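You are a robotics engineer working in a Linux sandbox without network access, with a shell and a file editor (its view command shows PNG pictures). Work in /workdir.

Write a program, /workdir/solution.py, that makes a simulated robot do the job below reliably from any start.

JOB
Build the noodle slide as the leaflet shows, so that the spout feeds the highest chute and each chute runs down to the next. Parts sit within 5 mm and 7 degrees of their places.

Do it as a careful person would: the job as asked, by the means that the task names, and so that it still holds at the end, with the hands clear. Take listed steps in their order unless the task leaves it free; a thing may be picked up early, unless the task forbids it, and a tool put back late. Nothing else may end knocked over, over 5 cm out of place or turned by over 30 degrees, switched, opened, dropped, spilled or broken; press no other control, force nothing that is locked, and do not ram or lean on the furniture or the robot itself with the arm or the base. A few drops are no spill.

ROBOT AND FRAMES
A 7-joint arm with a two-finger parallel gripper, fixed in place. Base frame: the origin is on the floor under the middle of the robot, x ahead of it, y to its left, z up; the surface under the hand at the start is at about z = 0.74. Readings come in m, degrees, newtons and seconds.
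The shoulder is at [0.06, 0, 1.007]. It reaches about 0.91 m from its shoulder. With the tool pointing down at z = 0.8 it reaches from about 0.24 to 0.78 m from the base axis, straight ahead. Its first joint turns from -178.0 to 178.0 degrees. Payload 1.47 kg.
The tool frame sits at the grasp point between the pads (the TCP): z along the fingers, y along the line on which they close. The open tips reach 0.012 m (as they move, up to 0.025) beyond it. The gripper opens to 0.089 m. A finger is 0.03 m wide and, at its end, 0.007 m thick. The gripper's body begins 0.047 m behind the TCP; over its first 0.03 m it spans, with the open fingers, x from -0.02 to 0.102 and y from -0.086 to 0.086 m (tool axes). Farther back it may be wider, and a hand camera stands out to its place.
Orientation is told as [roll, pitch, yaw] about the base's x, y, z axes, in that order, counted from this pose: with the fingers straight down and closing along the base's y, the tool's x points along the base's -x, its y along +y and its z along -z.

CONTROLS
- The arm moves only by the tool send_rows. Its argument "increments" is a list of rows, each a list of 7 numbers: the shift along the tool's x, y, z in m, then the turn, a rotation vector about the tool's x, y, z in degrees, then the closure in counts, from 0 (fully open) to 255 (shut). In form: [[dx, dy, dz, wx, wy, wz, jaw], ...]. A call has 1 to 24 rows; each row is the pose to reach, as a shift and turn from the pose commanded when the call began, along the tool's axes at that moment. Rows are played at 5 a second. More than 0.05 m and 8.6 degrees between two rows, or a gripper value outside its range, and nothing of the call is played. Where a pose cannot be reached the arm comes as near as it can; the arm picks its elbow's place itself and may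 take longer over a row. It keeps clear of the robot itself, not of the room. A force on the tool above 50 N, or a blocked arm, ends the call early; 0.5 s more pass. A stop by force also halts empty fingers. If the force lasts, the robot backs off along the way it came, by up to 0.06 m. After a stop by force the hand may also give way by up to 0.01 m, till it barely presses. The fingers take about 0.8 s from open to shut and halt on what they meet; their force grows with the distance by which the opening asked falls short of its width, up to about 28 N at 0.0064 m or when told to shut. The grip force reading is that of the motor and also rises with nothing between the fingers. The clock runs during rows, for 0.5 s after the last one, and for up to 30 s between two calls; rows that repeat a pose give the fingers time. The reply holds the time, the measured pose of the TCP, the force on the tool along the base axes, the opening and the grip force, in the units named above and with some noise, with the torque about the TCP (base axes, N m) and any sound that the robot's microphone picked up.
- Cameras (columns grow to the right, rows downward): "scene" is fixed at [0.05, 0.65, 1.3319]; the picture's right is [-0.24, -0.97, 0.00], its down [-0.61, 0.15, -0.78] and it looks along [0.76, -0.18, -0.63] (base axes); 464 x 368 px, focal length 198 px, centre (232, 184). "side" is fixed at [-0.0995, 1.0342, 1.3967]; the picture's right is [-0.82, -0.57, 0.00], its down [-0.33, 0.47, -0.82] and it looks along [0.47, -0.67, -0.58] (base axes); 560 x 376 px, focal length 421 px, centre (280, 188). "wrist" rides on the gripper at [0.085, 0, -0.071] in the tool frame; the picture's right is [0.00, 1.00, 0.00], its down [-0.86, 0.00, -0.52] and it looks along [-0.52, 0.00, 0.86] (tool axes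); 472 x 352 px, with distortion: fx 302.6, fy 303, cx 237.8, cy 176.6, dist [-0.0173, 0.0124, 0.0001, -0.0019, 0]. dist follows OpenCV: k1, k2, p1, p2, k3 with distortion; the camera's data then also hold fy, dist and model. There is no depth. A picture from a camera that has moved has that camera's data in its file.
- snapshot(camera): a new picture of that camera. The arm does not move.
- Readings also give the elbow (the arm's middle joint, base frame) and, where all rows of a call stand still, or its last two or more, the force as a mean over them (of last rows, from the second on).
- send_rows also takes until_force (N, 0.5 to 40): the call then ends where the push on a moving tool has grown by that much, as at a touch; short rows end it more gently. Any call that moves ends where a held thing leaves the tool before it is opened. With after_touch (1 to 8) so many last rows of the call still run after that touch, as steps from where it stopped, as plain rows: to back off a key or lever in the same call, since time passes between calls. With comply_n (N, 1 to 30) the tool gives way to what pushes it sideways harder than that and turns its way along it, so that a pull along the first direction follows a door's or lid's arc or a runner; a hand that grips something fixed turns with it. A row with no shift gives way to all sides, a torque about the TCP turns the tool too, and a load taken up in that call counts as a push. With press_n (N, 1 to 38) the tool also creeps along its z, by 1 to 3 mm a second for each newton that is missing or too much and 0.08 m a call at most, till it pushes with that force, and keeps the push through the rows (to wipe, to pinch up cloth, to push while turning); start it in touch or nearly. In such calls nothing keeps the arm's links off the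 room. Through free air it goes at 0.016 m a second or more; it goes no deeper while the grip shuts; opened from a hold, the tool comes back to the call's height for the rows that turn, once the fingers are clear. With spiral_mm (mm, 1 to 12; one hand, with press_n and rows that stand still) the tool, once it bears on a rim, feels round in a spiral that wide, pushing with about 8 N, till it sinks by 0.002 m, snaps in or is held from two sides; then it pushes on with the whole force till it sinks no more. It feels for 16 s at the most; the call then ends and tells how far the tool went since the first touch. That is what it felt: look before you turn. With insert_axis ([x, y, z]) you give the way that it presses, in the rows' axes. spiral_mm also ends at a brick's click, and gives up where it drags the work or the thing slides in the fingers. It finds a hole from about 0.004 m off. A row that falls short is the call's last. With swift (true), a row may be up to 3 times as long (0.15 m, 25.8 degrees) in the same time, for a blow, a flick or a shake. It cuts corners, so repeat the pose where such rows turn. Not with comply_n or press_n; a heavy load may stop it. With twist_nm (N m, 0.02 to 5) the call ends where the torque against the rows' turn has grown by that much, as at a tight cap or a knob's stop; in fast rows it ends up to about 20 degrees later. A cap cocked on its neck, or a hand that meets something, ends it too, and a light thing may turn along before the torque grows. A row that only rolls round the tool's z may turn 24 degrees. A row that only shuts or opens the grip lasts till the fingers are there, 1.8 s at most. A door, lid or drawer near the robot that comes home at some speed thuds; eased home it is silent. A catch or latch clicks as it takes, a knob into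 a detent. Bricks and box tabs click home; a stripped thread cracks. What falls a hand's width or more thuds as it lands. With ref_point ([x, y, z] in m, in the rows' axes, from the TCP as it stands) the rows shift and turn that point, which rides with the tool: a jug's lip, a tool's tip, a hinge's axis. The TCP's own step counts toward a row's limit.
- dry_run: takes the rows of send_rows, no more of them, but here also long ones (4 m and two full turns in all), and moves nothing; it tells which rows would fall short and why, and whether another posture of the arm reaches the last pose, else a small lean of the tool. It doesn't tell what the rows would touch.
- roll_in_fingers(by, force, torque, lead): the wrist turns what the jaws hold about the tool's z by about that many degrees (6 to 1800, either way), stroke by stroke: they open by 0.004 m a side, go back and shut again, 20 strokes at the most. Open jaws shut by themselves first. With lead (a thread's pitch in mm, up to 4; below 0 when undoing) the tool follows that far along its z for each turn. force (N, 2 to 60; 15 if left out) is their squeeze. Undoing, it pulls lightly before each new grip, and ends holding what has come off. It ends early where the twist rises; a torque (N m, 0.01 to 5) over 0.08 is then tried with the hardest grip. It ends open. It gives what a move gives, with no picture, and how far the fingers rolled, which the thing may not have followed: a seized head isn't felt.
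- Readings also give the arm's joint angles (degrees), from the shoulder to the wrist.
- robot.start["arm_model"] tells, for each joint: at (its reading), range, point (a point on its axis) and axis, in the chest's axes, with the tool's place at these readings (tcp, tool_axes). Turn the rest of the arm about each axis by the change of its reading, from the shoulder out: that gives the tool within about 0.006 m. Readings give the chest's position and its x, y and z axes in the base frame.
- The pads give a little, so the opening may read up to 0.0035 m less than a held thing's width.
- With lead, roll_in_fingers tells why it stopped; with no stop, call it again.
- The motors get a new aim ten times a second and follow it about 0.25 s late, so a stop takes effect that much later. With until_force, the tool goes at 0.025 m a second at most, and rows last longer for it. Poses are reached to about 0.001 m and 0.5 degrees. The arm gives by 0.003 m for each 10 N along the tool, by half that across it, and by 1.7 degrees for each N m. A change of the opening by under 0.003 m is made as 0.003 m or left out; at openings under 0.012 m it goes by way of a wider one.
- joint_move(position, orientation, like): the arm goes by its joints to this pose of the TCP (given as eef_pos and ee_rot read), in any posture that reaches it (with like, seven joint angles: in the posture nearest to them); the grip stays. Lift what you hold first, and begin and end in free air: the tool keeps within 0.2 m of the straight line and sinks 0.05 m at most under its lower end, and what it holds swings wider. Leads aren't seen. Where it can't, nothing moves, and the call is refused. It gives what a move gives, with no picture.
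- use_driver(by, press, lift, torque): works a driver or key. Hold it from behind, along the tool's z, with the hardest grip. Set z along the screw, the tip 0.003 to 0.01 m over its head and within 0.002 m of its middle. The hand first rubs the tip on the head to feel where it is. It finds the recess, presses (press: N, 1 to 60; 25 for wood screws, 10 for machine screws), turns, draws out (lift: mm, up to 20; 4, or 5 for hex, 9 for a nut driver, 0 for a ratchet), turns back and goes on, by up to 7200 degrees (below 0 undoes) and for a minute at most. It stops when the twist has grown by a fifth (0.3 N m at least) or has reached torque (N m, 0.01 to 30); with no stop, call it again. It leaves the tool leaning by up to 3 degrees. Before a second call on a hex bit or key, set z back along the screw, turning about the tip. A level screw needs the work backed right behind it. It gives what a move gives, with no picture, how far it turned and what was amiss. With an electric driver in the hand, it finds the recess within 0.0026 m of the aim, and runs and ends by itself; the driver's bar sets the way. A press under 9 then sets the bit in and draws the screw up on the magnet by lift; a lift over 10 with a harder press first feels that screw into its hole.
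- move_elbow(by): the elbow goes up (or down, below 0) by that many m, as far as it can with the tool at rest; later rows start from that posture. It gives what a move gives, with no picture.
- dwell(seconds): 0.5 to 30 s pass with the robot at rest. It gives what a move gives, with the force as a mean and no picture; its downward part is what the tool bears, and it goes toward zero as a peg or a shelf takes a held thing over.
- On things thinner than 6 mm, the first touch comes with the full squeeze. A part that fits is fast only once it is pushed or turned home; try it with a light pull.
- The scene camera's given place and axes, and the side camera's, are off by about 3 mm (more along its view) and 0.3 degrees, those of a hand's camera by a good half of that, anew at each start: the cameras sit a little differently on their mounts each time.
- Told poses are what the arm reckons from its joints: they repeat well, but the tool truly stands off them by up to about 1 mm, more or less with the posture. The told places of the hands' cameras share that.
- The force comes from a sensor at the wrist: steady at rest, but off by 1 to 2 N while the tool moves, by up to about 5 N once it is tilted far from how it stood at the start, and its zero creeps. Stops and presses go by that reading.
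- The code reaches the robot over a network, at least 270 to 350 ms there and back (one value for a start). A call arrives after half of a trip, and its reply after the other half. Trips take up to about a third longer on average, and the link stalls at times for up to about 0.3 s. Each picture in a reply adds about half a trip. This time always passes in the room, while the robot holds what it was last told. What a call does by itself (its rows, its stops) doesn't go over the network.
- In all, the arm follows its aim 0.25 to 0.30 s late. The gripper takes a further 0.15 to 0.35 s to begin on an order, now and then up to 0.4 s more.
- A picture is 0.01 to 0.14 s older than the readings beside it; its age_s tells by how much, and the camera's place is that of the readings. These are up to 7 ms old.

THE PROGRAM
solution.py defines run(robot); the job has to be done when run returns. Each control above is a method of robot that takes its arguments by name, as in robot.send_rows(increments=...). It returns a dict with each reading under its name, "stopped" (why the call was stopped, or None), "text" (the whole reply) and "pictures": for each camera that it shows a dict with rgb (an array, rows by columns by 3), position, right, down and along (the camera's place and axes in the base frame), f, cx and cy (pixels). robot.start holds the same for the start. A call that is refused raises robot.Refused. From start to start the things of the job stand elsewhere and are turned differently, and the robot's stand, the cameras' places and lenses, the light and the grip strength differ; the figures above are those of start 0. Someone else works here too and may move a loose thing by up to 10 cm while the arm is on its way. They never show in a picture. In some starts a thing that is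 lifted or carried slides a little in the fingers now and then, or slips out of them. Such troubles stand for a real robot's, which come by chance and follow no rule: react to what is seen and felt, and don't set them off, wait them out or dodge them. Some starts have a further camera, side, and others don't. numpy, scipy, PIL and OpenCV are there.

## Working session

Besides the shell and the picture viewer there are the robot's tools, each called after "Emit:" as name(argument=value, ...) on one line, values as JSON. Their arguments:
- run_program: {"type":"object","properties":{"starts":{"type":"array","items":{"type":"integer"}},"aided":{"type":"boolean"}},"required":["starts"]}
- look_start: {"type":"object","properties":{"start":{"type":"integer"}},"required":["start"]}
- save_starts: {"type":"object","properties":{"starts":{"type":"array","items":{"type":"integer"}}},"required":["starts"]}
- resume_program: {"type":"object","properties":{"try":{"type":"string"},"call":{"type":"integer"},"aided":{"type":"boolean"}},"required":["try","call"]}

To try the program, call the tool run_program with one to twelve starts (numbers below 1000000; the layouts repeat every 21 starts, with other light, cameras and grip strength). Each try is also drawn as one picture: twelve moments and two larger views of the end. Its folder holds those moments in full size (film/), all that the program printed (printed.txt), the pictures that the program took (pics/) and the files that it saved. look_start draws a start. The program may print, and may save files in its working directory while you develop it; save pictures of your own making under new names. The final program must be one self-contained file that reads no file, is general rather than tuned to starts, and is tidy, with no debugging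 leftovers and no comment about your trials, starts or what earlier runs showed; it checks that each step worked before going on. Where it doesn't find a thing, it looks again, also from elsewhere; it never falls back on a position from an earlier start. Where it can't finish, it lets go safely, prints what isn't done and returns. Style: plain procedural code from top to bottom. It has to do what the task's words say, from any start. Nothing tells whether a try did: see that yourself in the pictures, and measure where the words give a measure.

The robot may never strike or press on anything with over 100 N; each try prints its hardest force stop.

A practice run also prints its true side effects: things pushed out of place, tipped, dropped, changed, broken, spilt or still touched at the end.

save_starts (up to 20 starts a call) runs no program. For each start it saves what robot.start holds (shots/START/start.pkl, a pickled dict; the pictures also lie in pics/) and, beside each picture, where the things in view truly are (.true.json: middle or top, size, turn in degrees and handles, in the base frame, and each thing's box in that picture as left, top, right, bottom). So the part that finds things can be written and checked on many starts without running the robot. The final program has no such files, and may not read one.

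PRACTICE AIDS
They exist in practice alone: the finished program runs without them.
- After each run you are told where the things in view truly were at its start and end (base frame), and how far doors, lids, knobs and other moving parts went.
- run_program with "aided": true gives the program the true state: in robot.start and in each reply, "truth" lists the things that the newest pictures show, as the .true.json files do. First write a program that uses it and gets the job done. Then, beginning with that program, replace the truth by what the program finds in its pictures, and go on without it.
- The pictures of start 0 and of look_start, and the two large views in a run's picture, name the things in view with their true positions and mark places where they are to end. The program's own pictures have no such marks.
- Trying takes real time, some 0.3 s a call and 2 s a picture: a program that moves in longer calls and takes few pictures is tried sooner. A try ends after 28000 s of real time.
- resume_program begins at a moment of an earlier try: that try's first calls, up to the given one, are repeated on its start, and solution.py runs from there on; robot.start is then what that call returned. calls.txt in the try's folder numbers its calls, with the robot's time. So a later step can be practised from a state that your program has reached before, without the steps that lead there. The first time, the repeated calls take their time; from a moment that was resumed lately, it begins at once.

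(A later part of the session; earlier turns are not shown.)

View /workdir/v/side0.png

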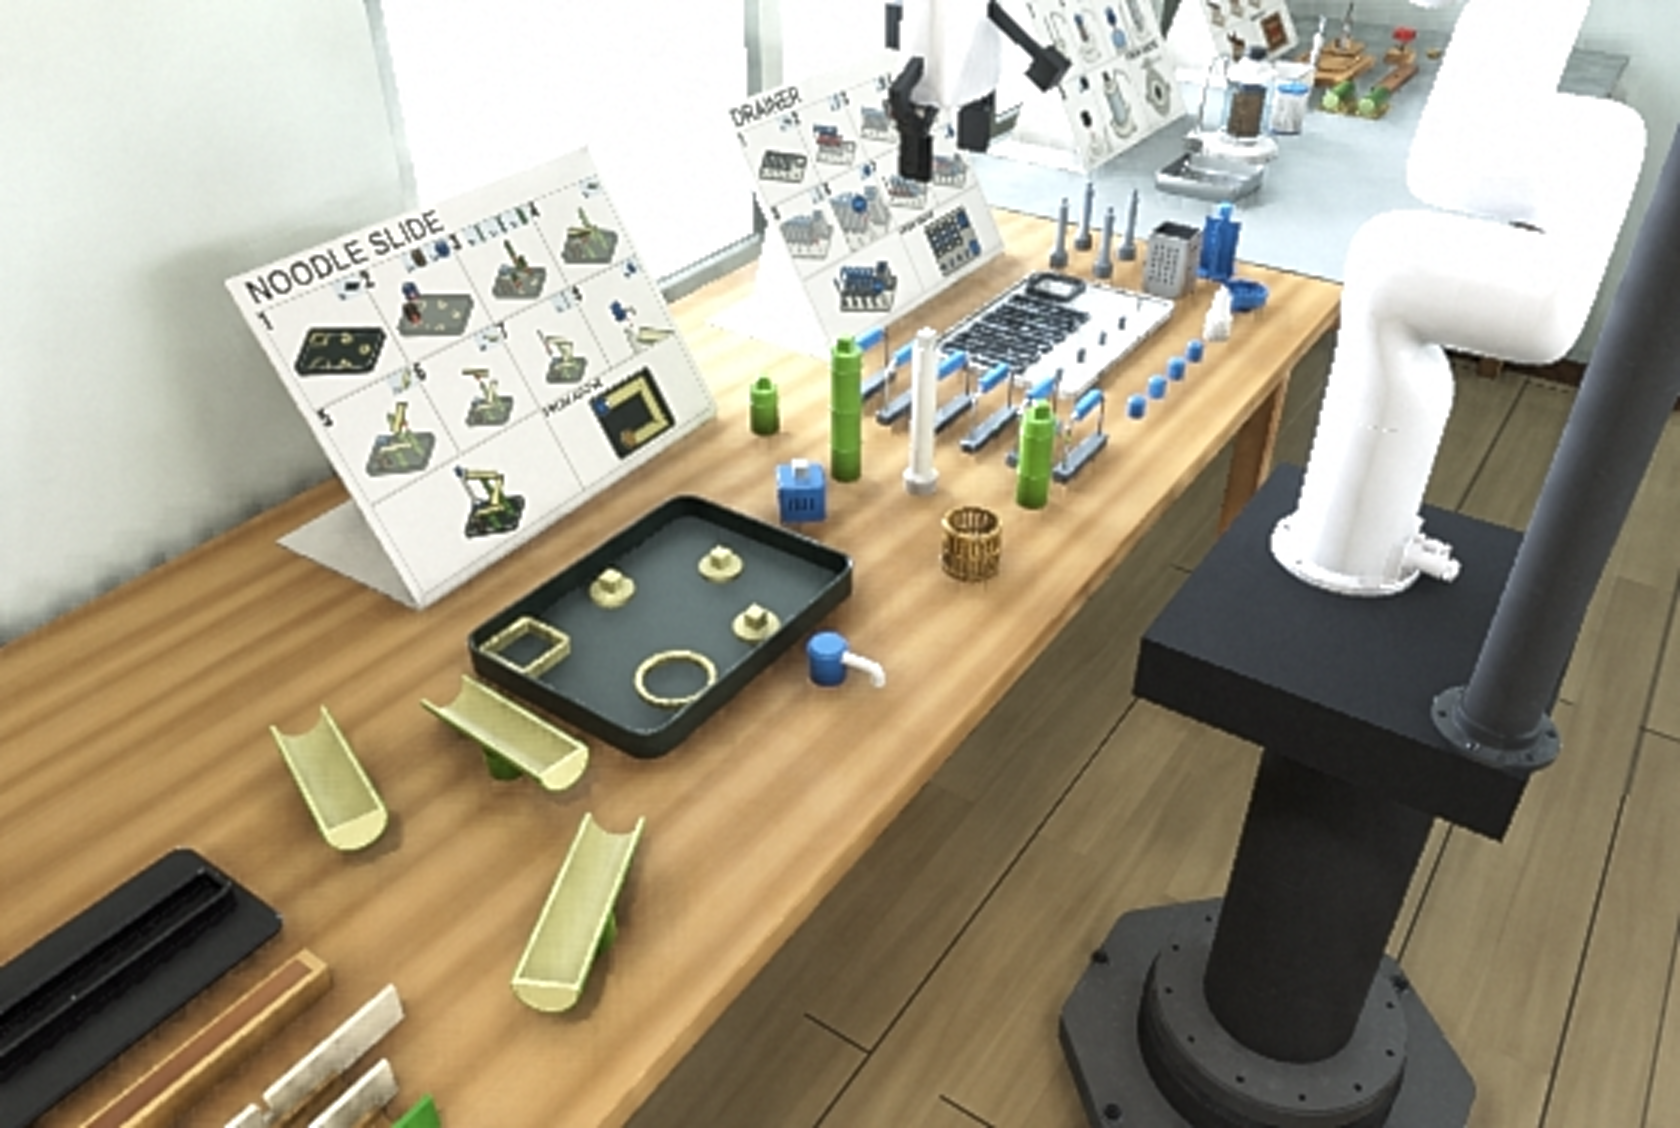

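View /workdir/v/scene0.png

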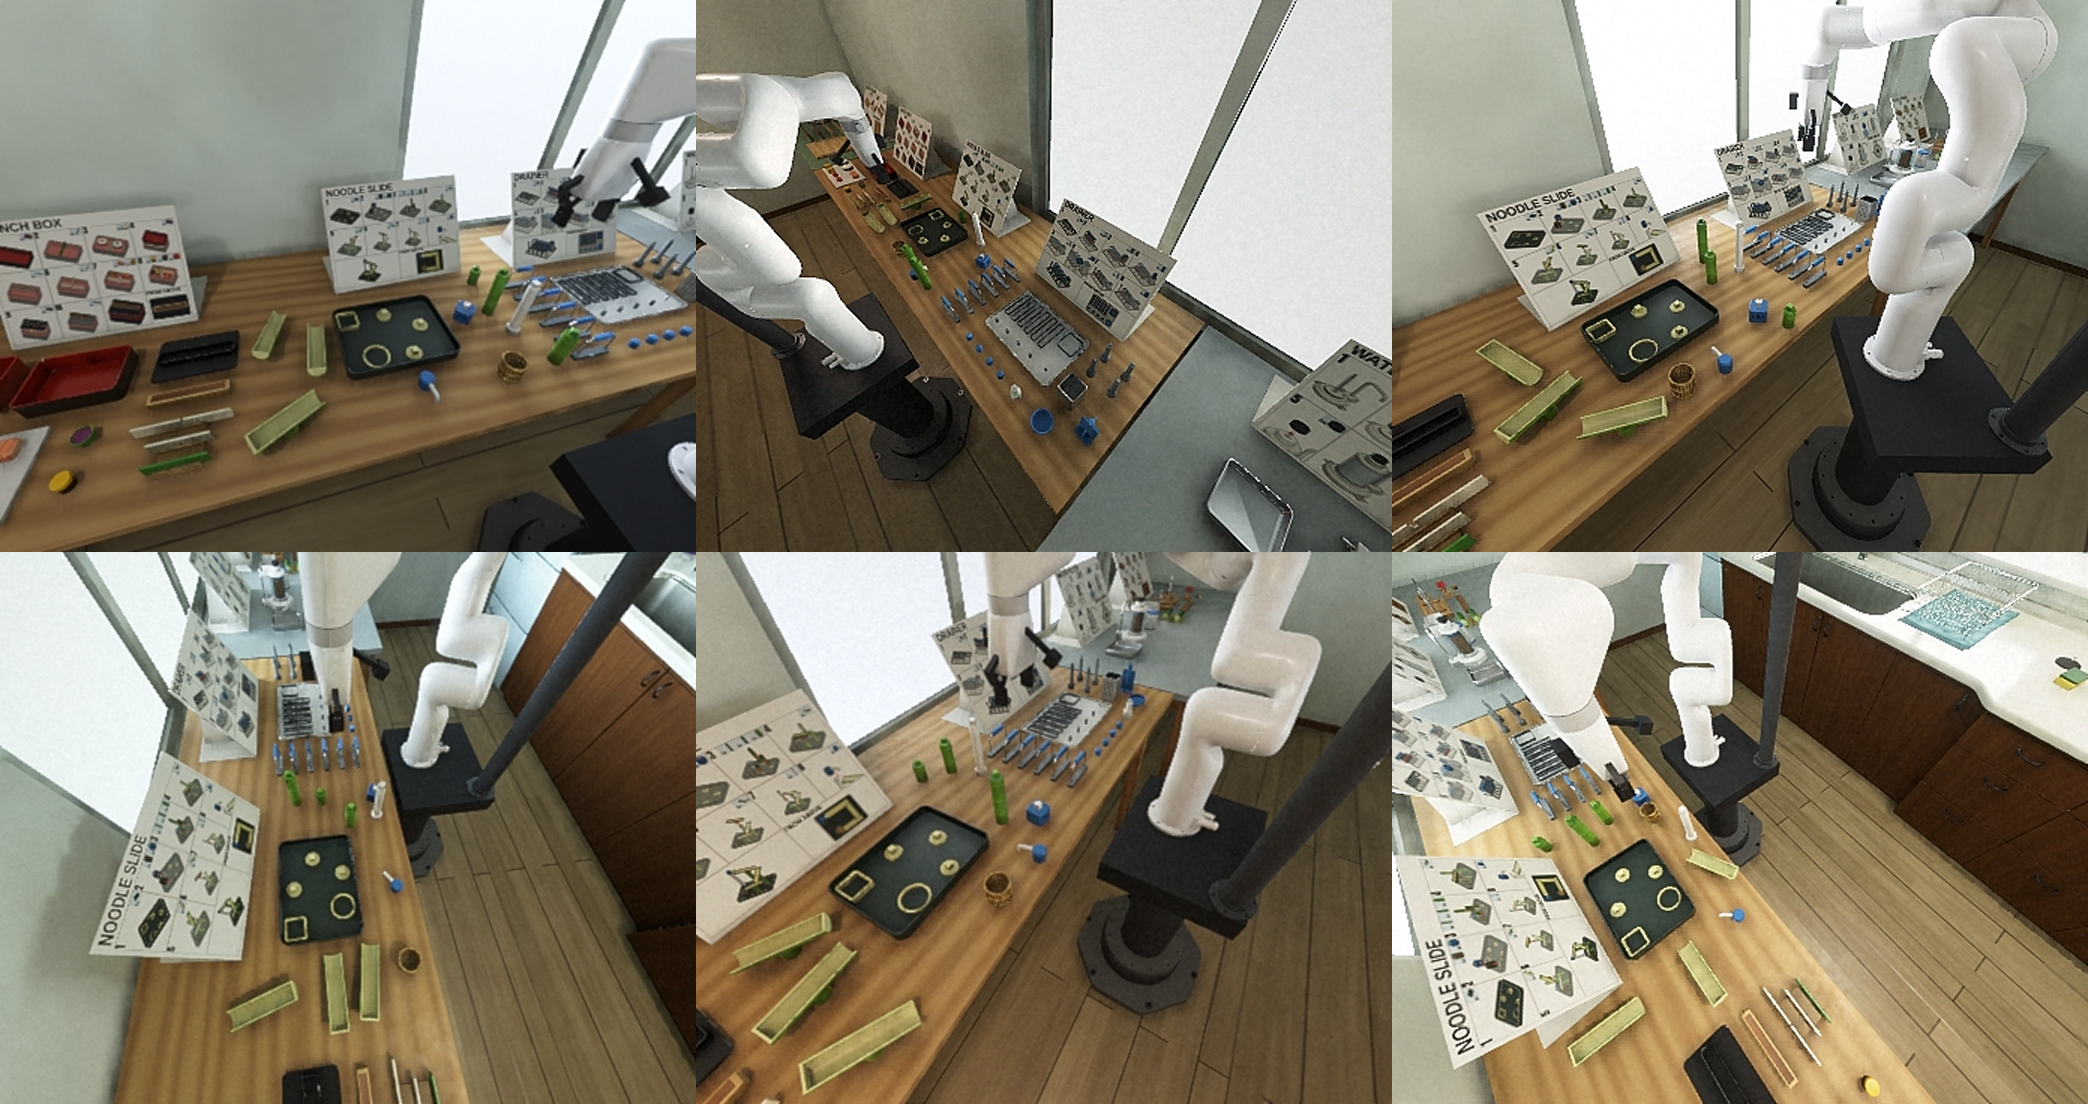

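View /workdir/v/scene6.png

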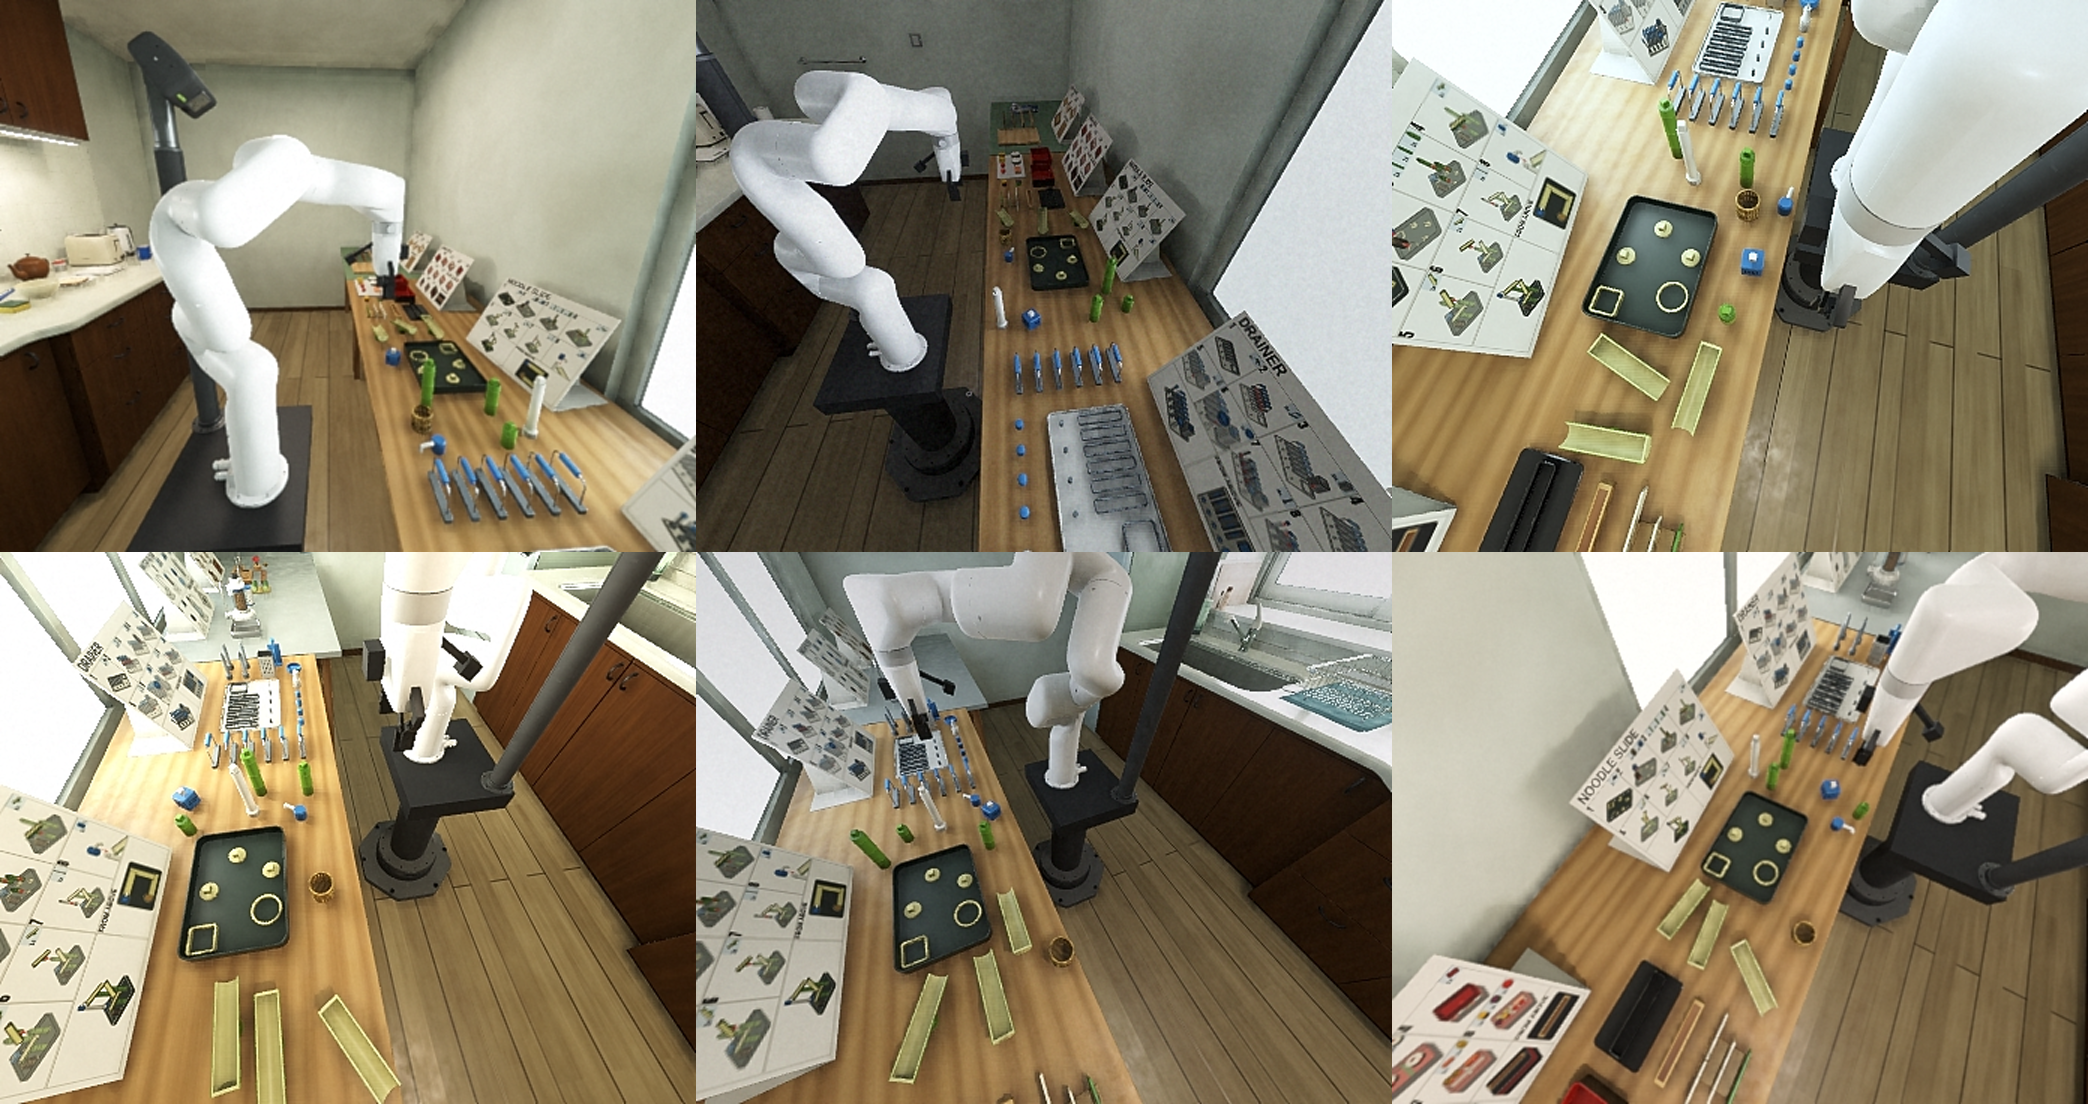

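View /workdir/v/scene12.png

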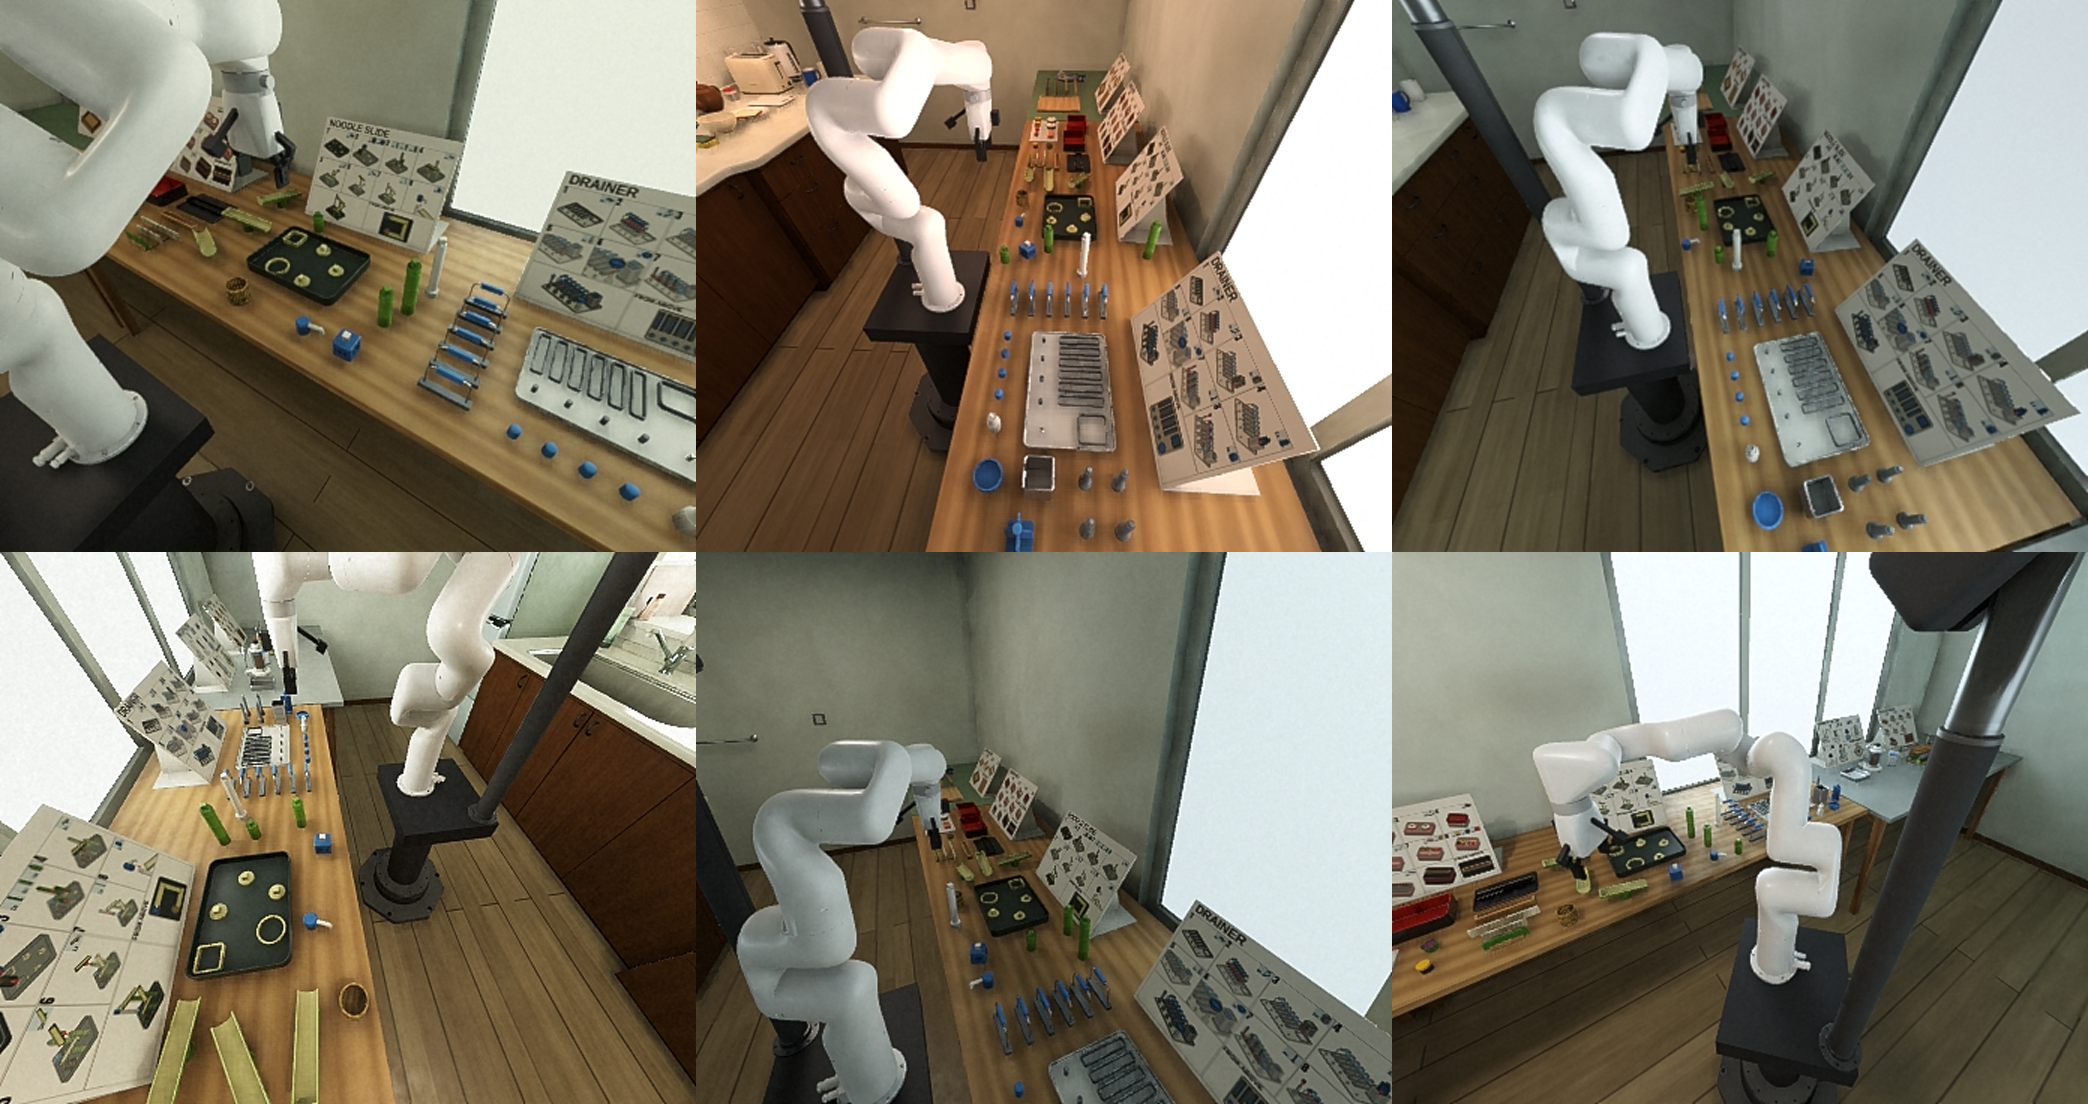

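Emit:
look_start(start=12)

```text
time: 0.0
eef_pos: [0.49, -0.0211, 1.039]
ee_rot: [-0.1, 0.0, 0.0]
contact_force: [0.0, 0.0, 0.0]
ft_torque: [0.0, 0.0, 0.0]
grip_width: 0.0888
finger_force: 0.0
joint angles: [84.6, -38.6, -66.7, 112.9, -35.1, 85.6, -153.4]
elbow: [0.092, -0.1699, 1.249]
chest position: [0.0001, -0.0001, 1.007]
chest axes: [[1.0, 0.0004, 0.0], [-0.0004, 1.0, 0.0], [0.0, 0.0, 1.0]]
pictures: runs/003_start12/pics/000_scene.png, runs/003_start12/pics/000_wrist.png, runs/003_start12/pics/000_side.png
```

```bash
cd /workdir; mkdir -p dev; cat > dev/base.py <<'EOF'
import numpy as np, cv2, pickle, time
from scipy.spatial.transform import Rotation as Rot
R0 = np.diag([-1.,1.,-1.])
def rot_of(rpy): return Rot.from_euler('xyz', rpy, degrees=True).as_matrix() @ R0
def rpy_of(R): return Rot.from_matrix(R @ R0).as_euler('xyz', degrees=True)
S = {}
def init(robot):
    S['r']=robot; S['last']=robot.start
    S['p']=np.array(robot.start['eef_pos']); S['R']=rot_of(robot.start['ee_rot']); S['jaw']=0; S['log']=[]
def go(p,R=None,jaw=None,step=0.04,ang=7,hold=0,**kw):
    robot=S['r']
    p=np.array(p,float); R=S['R'] if R is None else R
    if jaw is not None: S['jaw']=jaw
    p0,Ra=S['p'],S['R']
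    rv=Rot.from_matrix(Ra.T@R).as_rotvec()
    n=max(1,int(np.ceil(max(np.linalg.norm(p-p0)/step,np.degrees(np.linalg.norm(rv))/ang))))
    poses=[(p0+(p-p0)*k/n,Ra@Rot.from_rotvec(rv*k/n).as_matrix()) for k in range(1,n+1)]+[(p,R)]*hold
    for i in range(0,len(poses),24):
        ch=poses[i:i+24]
        rows=[[*map(float,S['R'].T@(q-S['p'])),*map(float,Rot.from_matrix(S['R'].T@Q).as_rotvec(degrees=True)),S['jaw']] for q,Q in ch]
        r=robot.send_rows(increments=rows,**kw)
        S['p'],S['R']=ch[-1]; S['last']=r
        if r['stopped']:
            print('STOP',r['stopped']); S['p']=np.array(r['eef_pos']); S['R']=rot_of(r['ee_rot']); break
    print('go',np.round(p,4),np.round(rpy_of(R),1),'->',r['eef_pos'],r['ee_rot'],r['joint angles'],r['contact_force'],r['grip_width'],list(r.get('pictures',{})))
    return r
def snap(name,cam='wrist'):
    r=S['r'].snapshot(camera=cam)
    S['log'].append((name,r)); pickle.dump(S['log'],open('log.pkl','wb'))
    return r
CAMP=np.array([0.085,0,-0.071]); 
CAMR=np.array([[0,1,0],[-0.8552,0,-0.5184],[-0.5184,0,0.8552]]).T
def cam_pose(target,dist,az,el):
    # camera looks toward azimuth az, el degrees below the horizon
    R=rot_of([0,-(58.78-el),az])
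    along=R@CAMR[:,2]
    c=np.array(target)-dist*along
    return c-R@CAMP,R
EOF
cat > dev/ex1.py <<'EOF'
def run(robot):
    init(robot)
    print(robot.start.keys())
    go([0.40,0.28,1.08])
    for name,t,d in [('all',[0.70,0.279,0.86],0.36),('l1',[0.725,0.385,0.92],0.19),('l2',[0.725,0.279,0.92],0.19),('l3',[0.725,0.175,0.92],0.19),('l6',[0.675,0.175,0.83],0.19),('l5',[0.675,0.279,0.83],0.19),('l4',[0.675,0.385,0.83],0.19)]:
        p,R=cam_pose(t,d,2,35)
        r=go(p,R)
        snap(name)
    print(r['text'])
    go([0.45,0.3,1.05],rot_of([0,0,0]))
    for name,t,d,az,el in [('basin',[0.495,0.325,0.75],0.33,0,85),('basin2',[0.495,0.325,0.75],0.28,0,60),('b3',[0.495,0.26,0.75],0.18,0,70),('b4',[0.495,0.40,0.75],0.18,0,70)]:
        p,R=cam_pose(t,d,az,el)
        go(p,R); snap(name)
EOF
cat dev/base.py dev/ex1.py > solution.py
```

```text
(no output)
```

Emit:
run_program(starts=[5], aided=true)

```text
start 5: the program ran to its end; ended at 34 s after 24 calls; force stops 0; side effects: none; picture: runs/004_start5/film.png
truly, at the start (base frame, m): short post middle [0.643, 0.02, 0.772], turned -109.0 degrees; bamboo chute middle [0.291, 0.388, 0.766], turned -64.0 degrees; medium post middle [0.457, 0.05, 0.794], turned -83.0 degrees; bamboo chute middle [0.468, 0.588, 0.766], turned -89.0 degrees; tall post middle [0.523, 0.092, 0.815], turned 153.0 degrees; bamboo chute middle [0.686, 0.552, 0.766], turned 178.0 degrees; noodle strainer middle [0.341, 0.124, 0.764], turned 47.0 degrees; water pump middle [0.335, 0.046, 0.767], turned -173.0 degrees; riser pipe middle [0.283, 0.264, 0.823], turned -80.0 degrees; spout head middle [0.333, 0.528, 0.756], turned -39.0 degrees; slide basin middle [0.495, 0.325, 0.755], turned -90.0 degrees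; leaflet middle [0.734, 0.279, 0.873], turned -88.0 degrees
truly, at the end (base frame, m): short post middle [0.643, 0.02, 0.772], turned -109.0 degrees; bamboo chute middle [0.291, 0.388, 0.766], turned -64.0 degrees; medium post middle [0.457, 0.05, 0.794], turned -83.0 degrees; bamboo chute middle [0.468, 0.588, 0.766], turned -89.0 degrees; tall post middle [0.523, 0.092, 0.815], turned 153.0 degrees; bamboo chute middle [0.686, 0.552, 0.766], turned 178.0 degrees; noodle strainer middle [0.341, 0.124, 0.764], turned 47.0 degrees; water pump middle [0.335, 0.046, 0.767], turned -173.0 degrees; riser pipe middle [0.283, 0.264, 0.823], turned -80.0 degrees; spout head middle [0.333, 0.528, 0.756], turned -39.0 degrees; slide basin middle [0.495, 0.325, 0.755], turned -90.0 degrees; leaflet middle [0.734, 0.279, 0.873], turned -88.0 degrees; lunch box lid middle [0.545, 0.792, 0.751], turned -90.0 degrees; chopstick case middle [0.44, 0.792, 0.751], turned -90.0 degrees; long divider middle [0.376, 0.792, 0.759], turned -90.0 degrees; short divider middle [0.34, 0.792, 0.759], turned -90.0 degrees
-> [0.4002, 0.2802, 1.0799] [0.0, 0.0, 0.1] [50.9, -7.6, -10.5, 106.5, -1.5, 80.9, -139.4] [-0.2, -0.3, 0.4] 0.0889 []
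go [0.5116 0.2724 1.0358] [  0.  -23.8   2. ] -> [0.5111, 0.2725, 1.0361] [0.1, -23.8, 2.0] [46.8, -5.2, -11.0, 118.3, -18.8, 48.2, -136.0] [1.0, -0.8, 0.7] 0.0889 []
go [0.6758 0.3833 0.9983] [  0.  -23.8   2. ] -> [0.676, 0.3831, 0.9991] [0.1, -24.0, 2.0] [40.8, 37.0, -8.5, 67.7, -9.2, 55.6, -143.2] [0.9, -0.3, 0.2] 0.0889 []
go [0.6758 0.2773 0.9983] [  0.  -23.8   2. ] -> [0.6756, 0.2785, 0.9984] [0.1, -24.0, 2.0] [35.5, 24.2, -10.7, 88.2, -7.4, 46.3, -151.3] [0.7, -0.7, 0.1] 0.0889 []
go [0.6758 0.1733 0.9983] [  0.  -23.8   2. ] -> [0.6761, 0.173, 0.998] [0.1, -24.0, 1.9] [26.8, 16.2, -10.8, 100.0, -4.6, 40.9, -162.0] [0.6, -0.6, -0.1] 0.0889 []
go [0.6258 0.1733 0.9083] [  0.  -23.8   2. ] -> [0.6257, 0.1733, 0.9086] [0.1, -24.0, 2.0] [31.6, 14.1, -13.9, 118.7, -7.9, 24.8, -156.8] [0.6, -0.3, 0.6] 0.0889 []
go [0.6258 0.2773 0.9083] [  0.  -23.8   2. ] -> [0.6265, 0.2768, 0.9086] [0.1, -24.0, 2.0] [38.8, 21.3, -11.7, 107.7, -12.3, 30.4, -143.8] [0.3, -0.6, 0.1] 0.0889 []
go [0.6258 0.3833 0.9083] [  0.  -23.8   2. ] -> [0.6258, 0.3834, 0.9084] [0.1, -23.9, 2.0] [46.4, 32.0, -11.4, 90.7, -12.2, 38.7, -136.1] [0.3, -0.2, 0.2] 0.0889 []
time: 19.9
eef_pos: [0.6258, 0.3834, 0.9084]
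ee_rot: [0.1, -23.9, 2.0]
contact_force: [0.3, -0.2, 0.2]
ft_torque: [0.04, 0.08, 0.01]
grip_width: 0.0889
finger_force: 0.0
joint angles: [46.4, 32.0, -11.4, 90.7, -12.2, 38.7, -136.1]
elbow: [0.205, 0.1371, 1.2279]
joints allow a turn about the tool's z of: [350.0, -50.0]
chest position: [-0.0001, 0.0002, 1.0069]
chest axes: [[1.0, 0.0001, 0.0], [-0.0001, 1.0, 0.0], [0.0, 0.0, 1.0]]
go [0.45 0.3  1.05] [0. 0. 0.] -> [0.4501, 0.2994, 1.05] [-0.1, -0.3, 0.2] [43.1, 2.2, -5.6, 100.8, -0.1, 76.8, -142.7] [-0.3, 0.0, -0.5] 0.0889 []
go [0.5111 0.325  0.9775] [ 0.  26.2  0. ] -> [0.5114, 0.3245, 0.9785] [-0.1, 26.0, 0.1] [34.5, 39.9, -8.4, 58.0, 17.3, 105.6, -151.9] [-1.4, -0.5, -0.1] 0.0889 []
go [0.4384 0.325  0.9197] [0.  1.2 0. ] -> [0.4385, 0.3248, 0.9196] [-0.1, 1.3, -0.2] [48.9, 9.0, -9.0, 113.9, 2.5, 58.3, -141.2] [-0.5, 0.0, -0.3] 0.0889 []
go [0.503 0.26  0.833] [ 0.  11.2  0. ] -> [0.5036, 0.2602, 0.8337] [0.2, 11.1, 0.1] [39.4, 25.1, -12.6, 105.6, 12.2, 60.2, -159.6] [-0.6, -0.1, 0.1] 0.0889 []
go [0.503 0.4   0.833] [ 0.  11.2  0. ] -> [0.5026, 0.3996, 0.8324] [0.0, 11.2, 0.0] [45.9, 39.5, -8.7, 82.4, 13.5, 67.8, -147.4] [-0.9, -0.2, -0.1] 0.0889 []
```

```bash
cd /workdir; ls runs/004_start5 runs/004_start5/pics; head -c 1500 runs/004_start5/printed.txt; cat > dev/mont.py <<'EOF'
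import cv2,numpy as np,pickle,sys
def mont(ims,cols,scale,out,flip=False):
    ims=[cv2.resize(i[::-1,::-1] if flip else i,None,fx=scale,fy=scale,interpolation=cv2.INTER_CUBIC) for i in ims]
    while len(ims)%cols: ims.append(ims[0]*0)
    cv2.imwrite(out,np.vstack([np.hstack(ims[i:i+cols]) for i in range(0,len(ims),cols)])[:,:,::-1])
def load(run):
    import glob
    return pickle.load(open(glob.glob(f'/workdir/runs/{run}*/log.pkl')[0],'rb'))
EOF
python3 -c "
import sys; sys.path.insert(0,'dev')
from mont import *
L=dict(load('004'))
g=lambda n:L[n]['pictures']['wrist']['rgb']
mont([g(n) for n in ['l1','l2','l3','l4','l5','l6']],3,1.45,'v/a.png',True)
mont([g(n) for n in ['basin','basin2','b3','b4']],2,1.7,'v/b.png',True)
mont([g('all')],1,3,'v/c.png',True)
print(L['basin']['truth'])
"
```

```text
runs/004_start5:
calls.txt
film
film.png
log.pkl
pics
printed.txt
solution.py

runs/004_start5/pics:
000_scene.json
000_scene.png
000_side.json
000_side.png
000_wrist.json
000_wrist.png
003_wrist.json
003_wrist.png
006_wrist.json
006_wrist.png
008_wrist.json
008_wrist.png
011_wrist.json
011_wrist.png
013_wrist.json
013_wrist.png
016_wrist.json
016_wrist.png
018_wrist.json
018_wrist.png
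022_wrist.json
022_wrist.png
025_wrist.json
025_wrist.png
027_wrist.json
027_wrist.png
029_wrist.json
029_wrist.png
dict_keys(['stopped', 'text', 'time', 'eef_pos', 'ee_rot', 'contact_force', 'ft_torque', 'grip_width', 'finger_force', 'joint angles', 'elbow', 'chest position', 'chest axes', 'truth', 'pictures', 'arm_model'])
go [0.4  0.28 1.08] [0. 0. 0.] -> [0.4002, 0.2802, 1.0799] [0.0, 0.0, 0.1] [50.9, -7.6, -10.5, 106.5, -1.5, 80.9, -139.4] [-0.2, -0.3, 0.4] 0.0889 []
go [0.5116 0.2724 1.0358] [  0.  -23.8   2. ] -> [0.5111, 0.2725, 1.0361] [0.1, -23.8, 2.0] [46.8, -5.2, -11.0, 118.3, -18.8, 48.2, -136.0] [1.0, -0.8, 0.7] 0.0889 []
go [0.6758 0.3833 0.9983] [  0.  -23.8   2. ] -> [0.676, 0.3831, 0.9991] [0.1, -24.0, 2.0] [40.8, 37.0, -8.5, 67.7, -9.2, 55.6, -143.2] [0.9, -0.3, 0.2] 0.0889 []
go [0.6758 0.2773 0.9983] [  0.  -23.8   2. ] -> [0.6756, 0.2785, 0.9984] [0.1, -24.0, 2.0] [35.5, 24.2, -10.7, 88.2, -7.4, 46.3, -151.3] [0.7, -0.7, 0.1] 0.0889 []
go [0.6758 0.1733 0.9983] [  0.  -23.8   2. ] -> [0.6761, 0.173, 0.998] [0.1, -24.0, 1.9] [26.8, 16.2, -10.8, 100.0, -4.6, 40.9, -162.0] [0.6, -0.6, -0.1] 0.0889 []
go [0.6258 0.1733 0.9083] [  0.  -23.8   2. ] -> [0.6257, 0.1733, 0.9086] [0.1, -24.0, 2.0] [31.6, 14.1, -13.9, 118.7, -7.9, 24.8, -156.8] [0.6, -0.3, 0.6] 0.0889 []
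go [0.6258 0.2773 0.9083] [  0.  -23.8   2. ] -> [0.6265, 0.2768, 0.9086] [0.1, -24.0, 2.0] [38.8, 21.3, -11.7, 107.7, -12.3, 30.4, -143.8] [0.3, -0.6, 0.1] 0.0889 []
go [0.6258 0.3833 0.9083] [  0.  -23.8   2. ] -> [0.6258, 0.3834, 0.9084] [0.1, -23.9, 2.0] [46.4, 32.0, -11.4, 90.7, -12.2, 38.7, -136.1] [0.3, -[{'name': 'short post', 'centre': [0.643, 0.02, 0.772], 'size': [0.032, 0.032, 0.064], 'yaw': -109.0, 'tilt': 0, 'foot_top_z': [0.74, 0.804]}, {'name': 'bamboo chute', 'centre': [0.291, 0.388, 0.766], 'size': [0.151, 0.04, 0.051], 'yaw': -64.0, 'tilt': 0, 'foot_top_z': [0.74, 0.791]}, {'name': 'medium post', 'centre': [0.457, 0.05, 0.794], 'size': [0.032, 0.032, 0.107], 'yaw': -83.0, 'tilt': 0, 'foot_top_z': [0.74, 0.847]}, {'name': 'bamboo chute', 'centre': [0.468, 0.588, 0.766], 'size': [0.151, 0.04, 0.051], 'yaw': -89.0, 'tilt': 0, 'foot_top_z': [0.74, 0.791]}, {'name': 'tall post', 'centre': [0.523, 0.092, 0.815], 'size': [0.032, 0.032, 0.15], 'yaw': 153.0, 'tilt': 0, 'foot_top_z': [0.74, 0.89]}, {'name': 'bamboo chute', 'centre': [0.686, 0.552, 0.766], 'size': [0.151, 0.04, 0.051], 'yaw': 178.0, 'tilt': 0, 'foot_top_z': [0.74, 0.791]}, {'name': 'noodle strainer', 'centre': [0.341, 0.124, 0.764], 'size': [0.052, 0.052, 0.048], 'yaw': 47.0, 'tilt': 0, 'foot_top_z': [0.74, 0.788]}, {'name': 'water pump', 'centre': [0.335, 0.046, 0.767], 'size': [0.044, 0.044, 0.054], 'yaw': -173.0, 'tilt': 0, 'foot_top_z': [0.74, 0.794]}, {'name': 'riser pipe', 'centre': [0.283, 0.264, 0.823], 'size': [0.032, 0.032, 0.166], 'yaw': -80.0, 'tilt': 0, 'foot_top_z': [0.74, 0.906]}, {'name': 'spout head', 'centre': [0.333, 0.528, 0.756], 'size': [0.068, 0.032, 0.032], 'yaw': -39.0, 'tilt': 0, 'foot_top_z': [0.74, 0.772]}, {'name': 'slide basin', 'centre': [0.495, 0.325, 0.755], 'size':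 [0.276, 0.204, 0.03], 'yaw': -90.0, 'tilt': 0, 'foot_top_z': [0.74, 0.77]}, {'name': 'leaflet', 'centre': [0.734, 0.279, 0.873], 'size': [0.42, 0.193, 0.265], 'yaw': -88.0, 'tilt': 0, 'foot_top_z': [0.74, 1.005]}]
```

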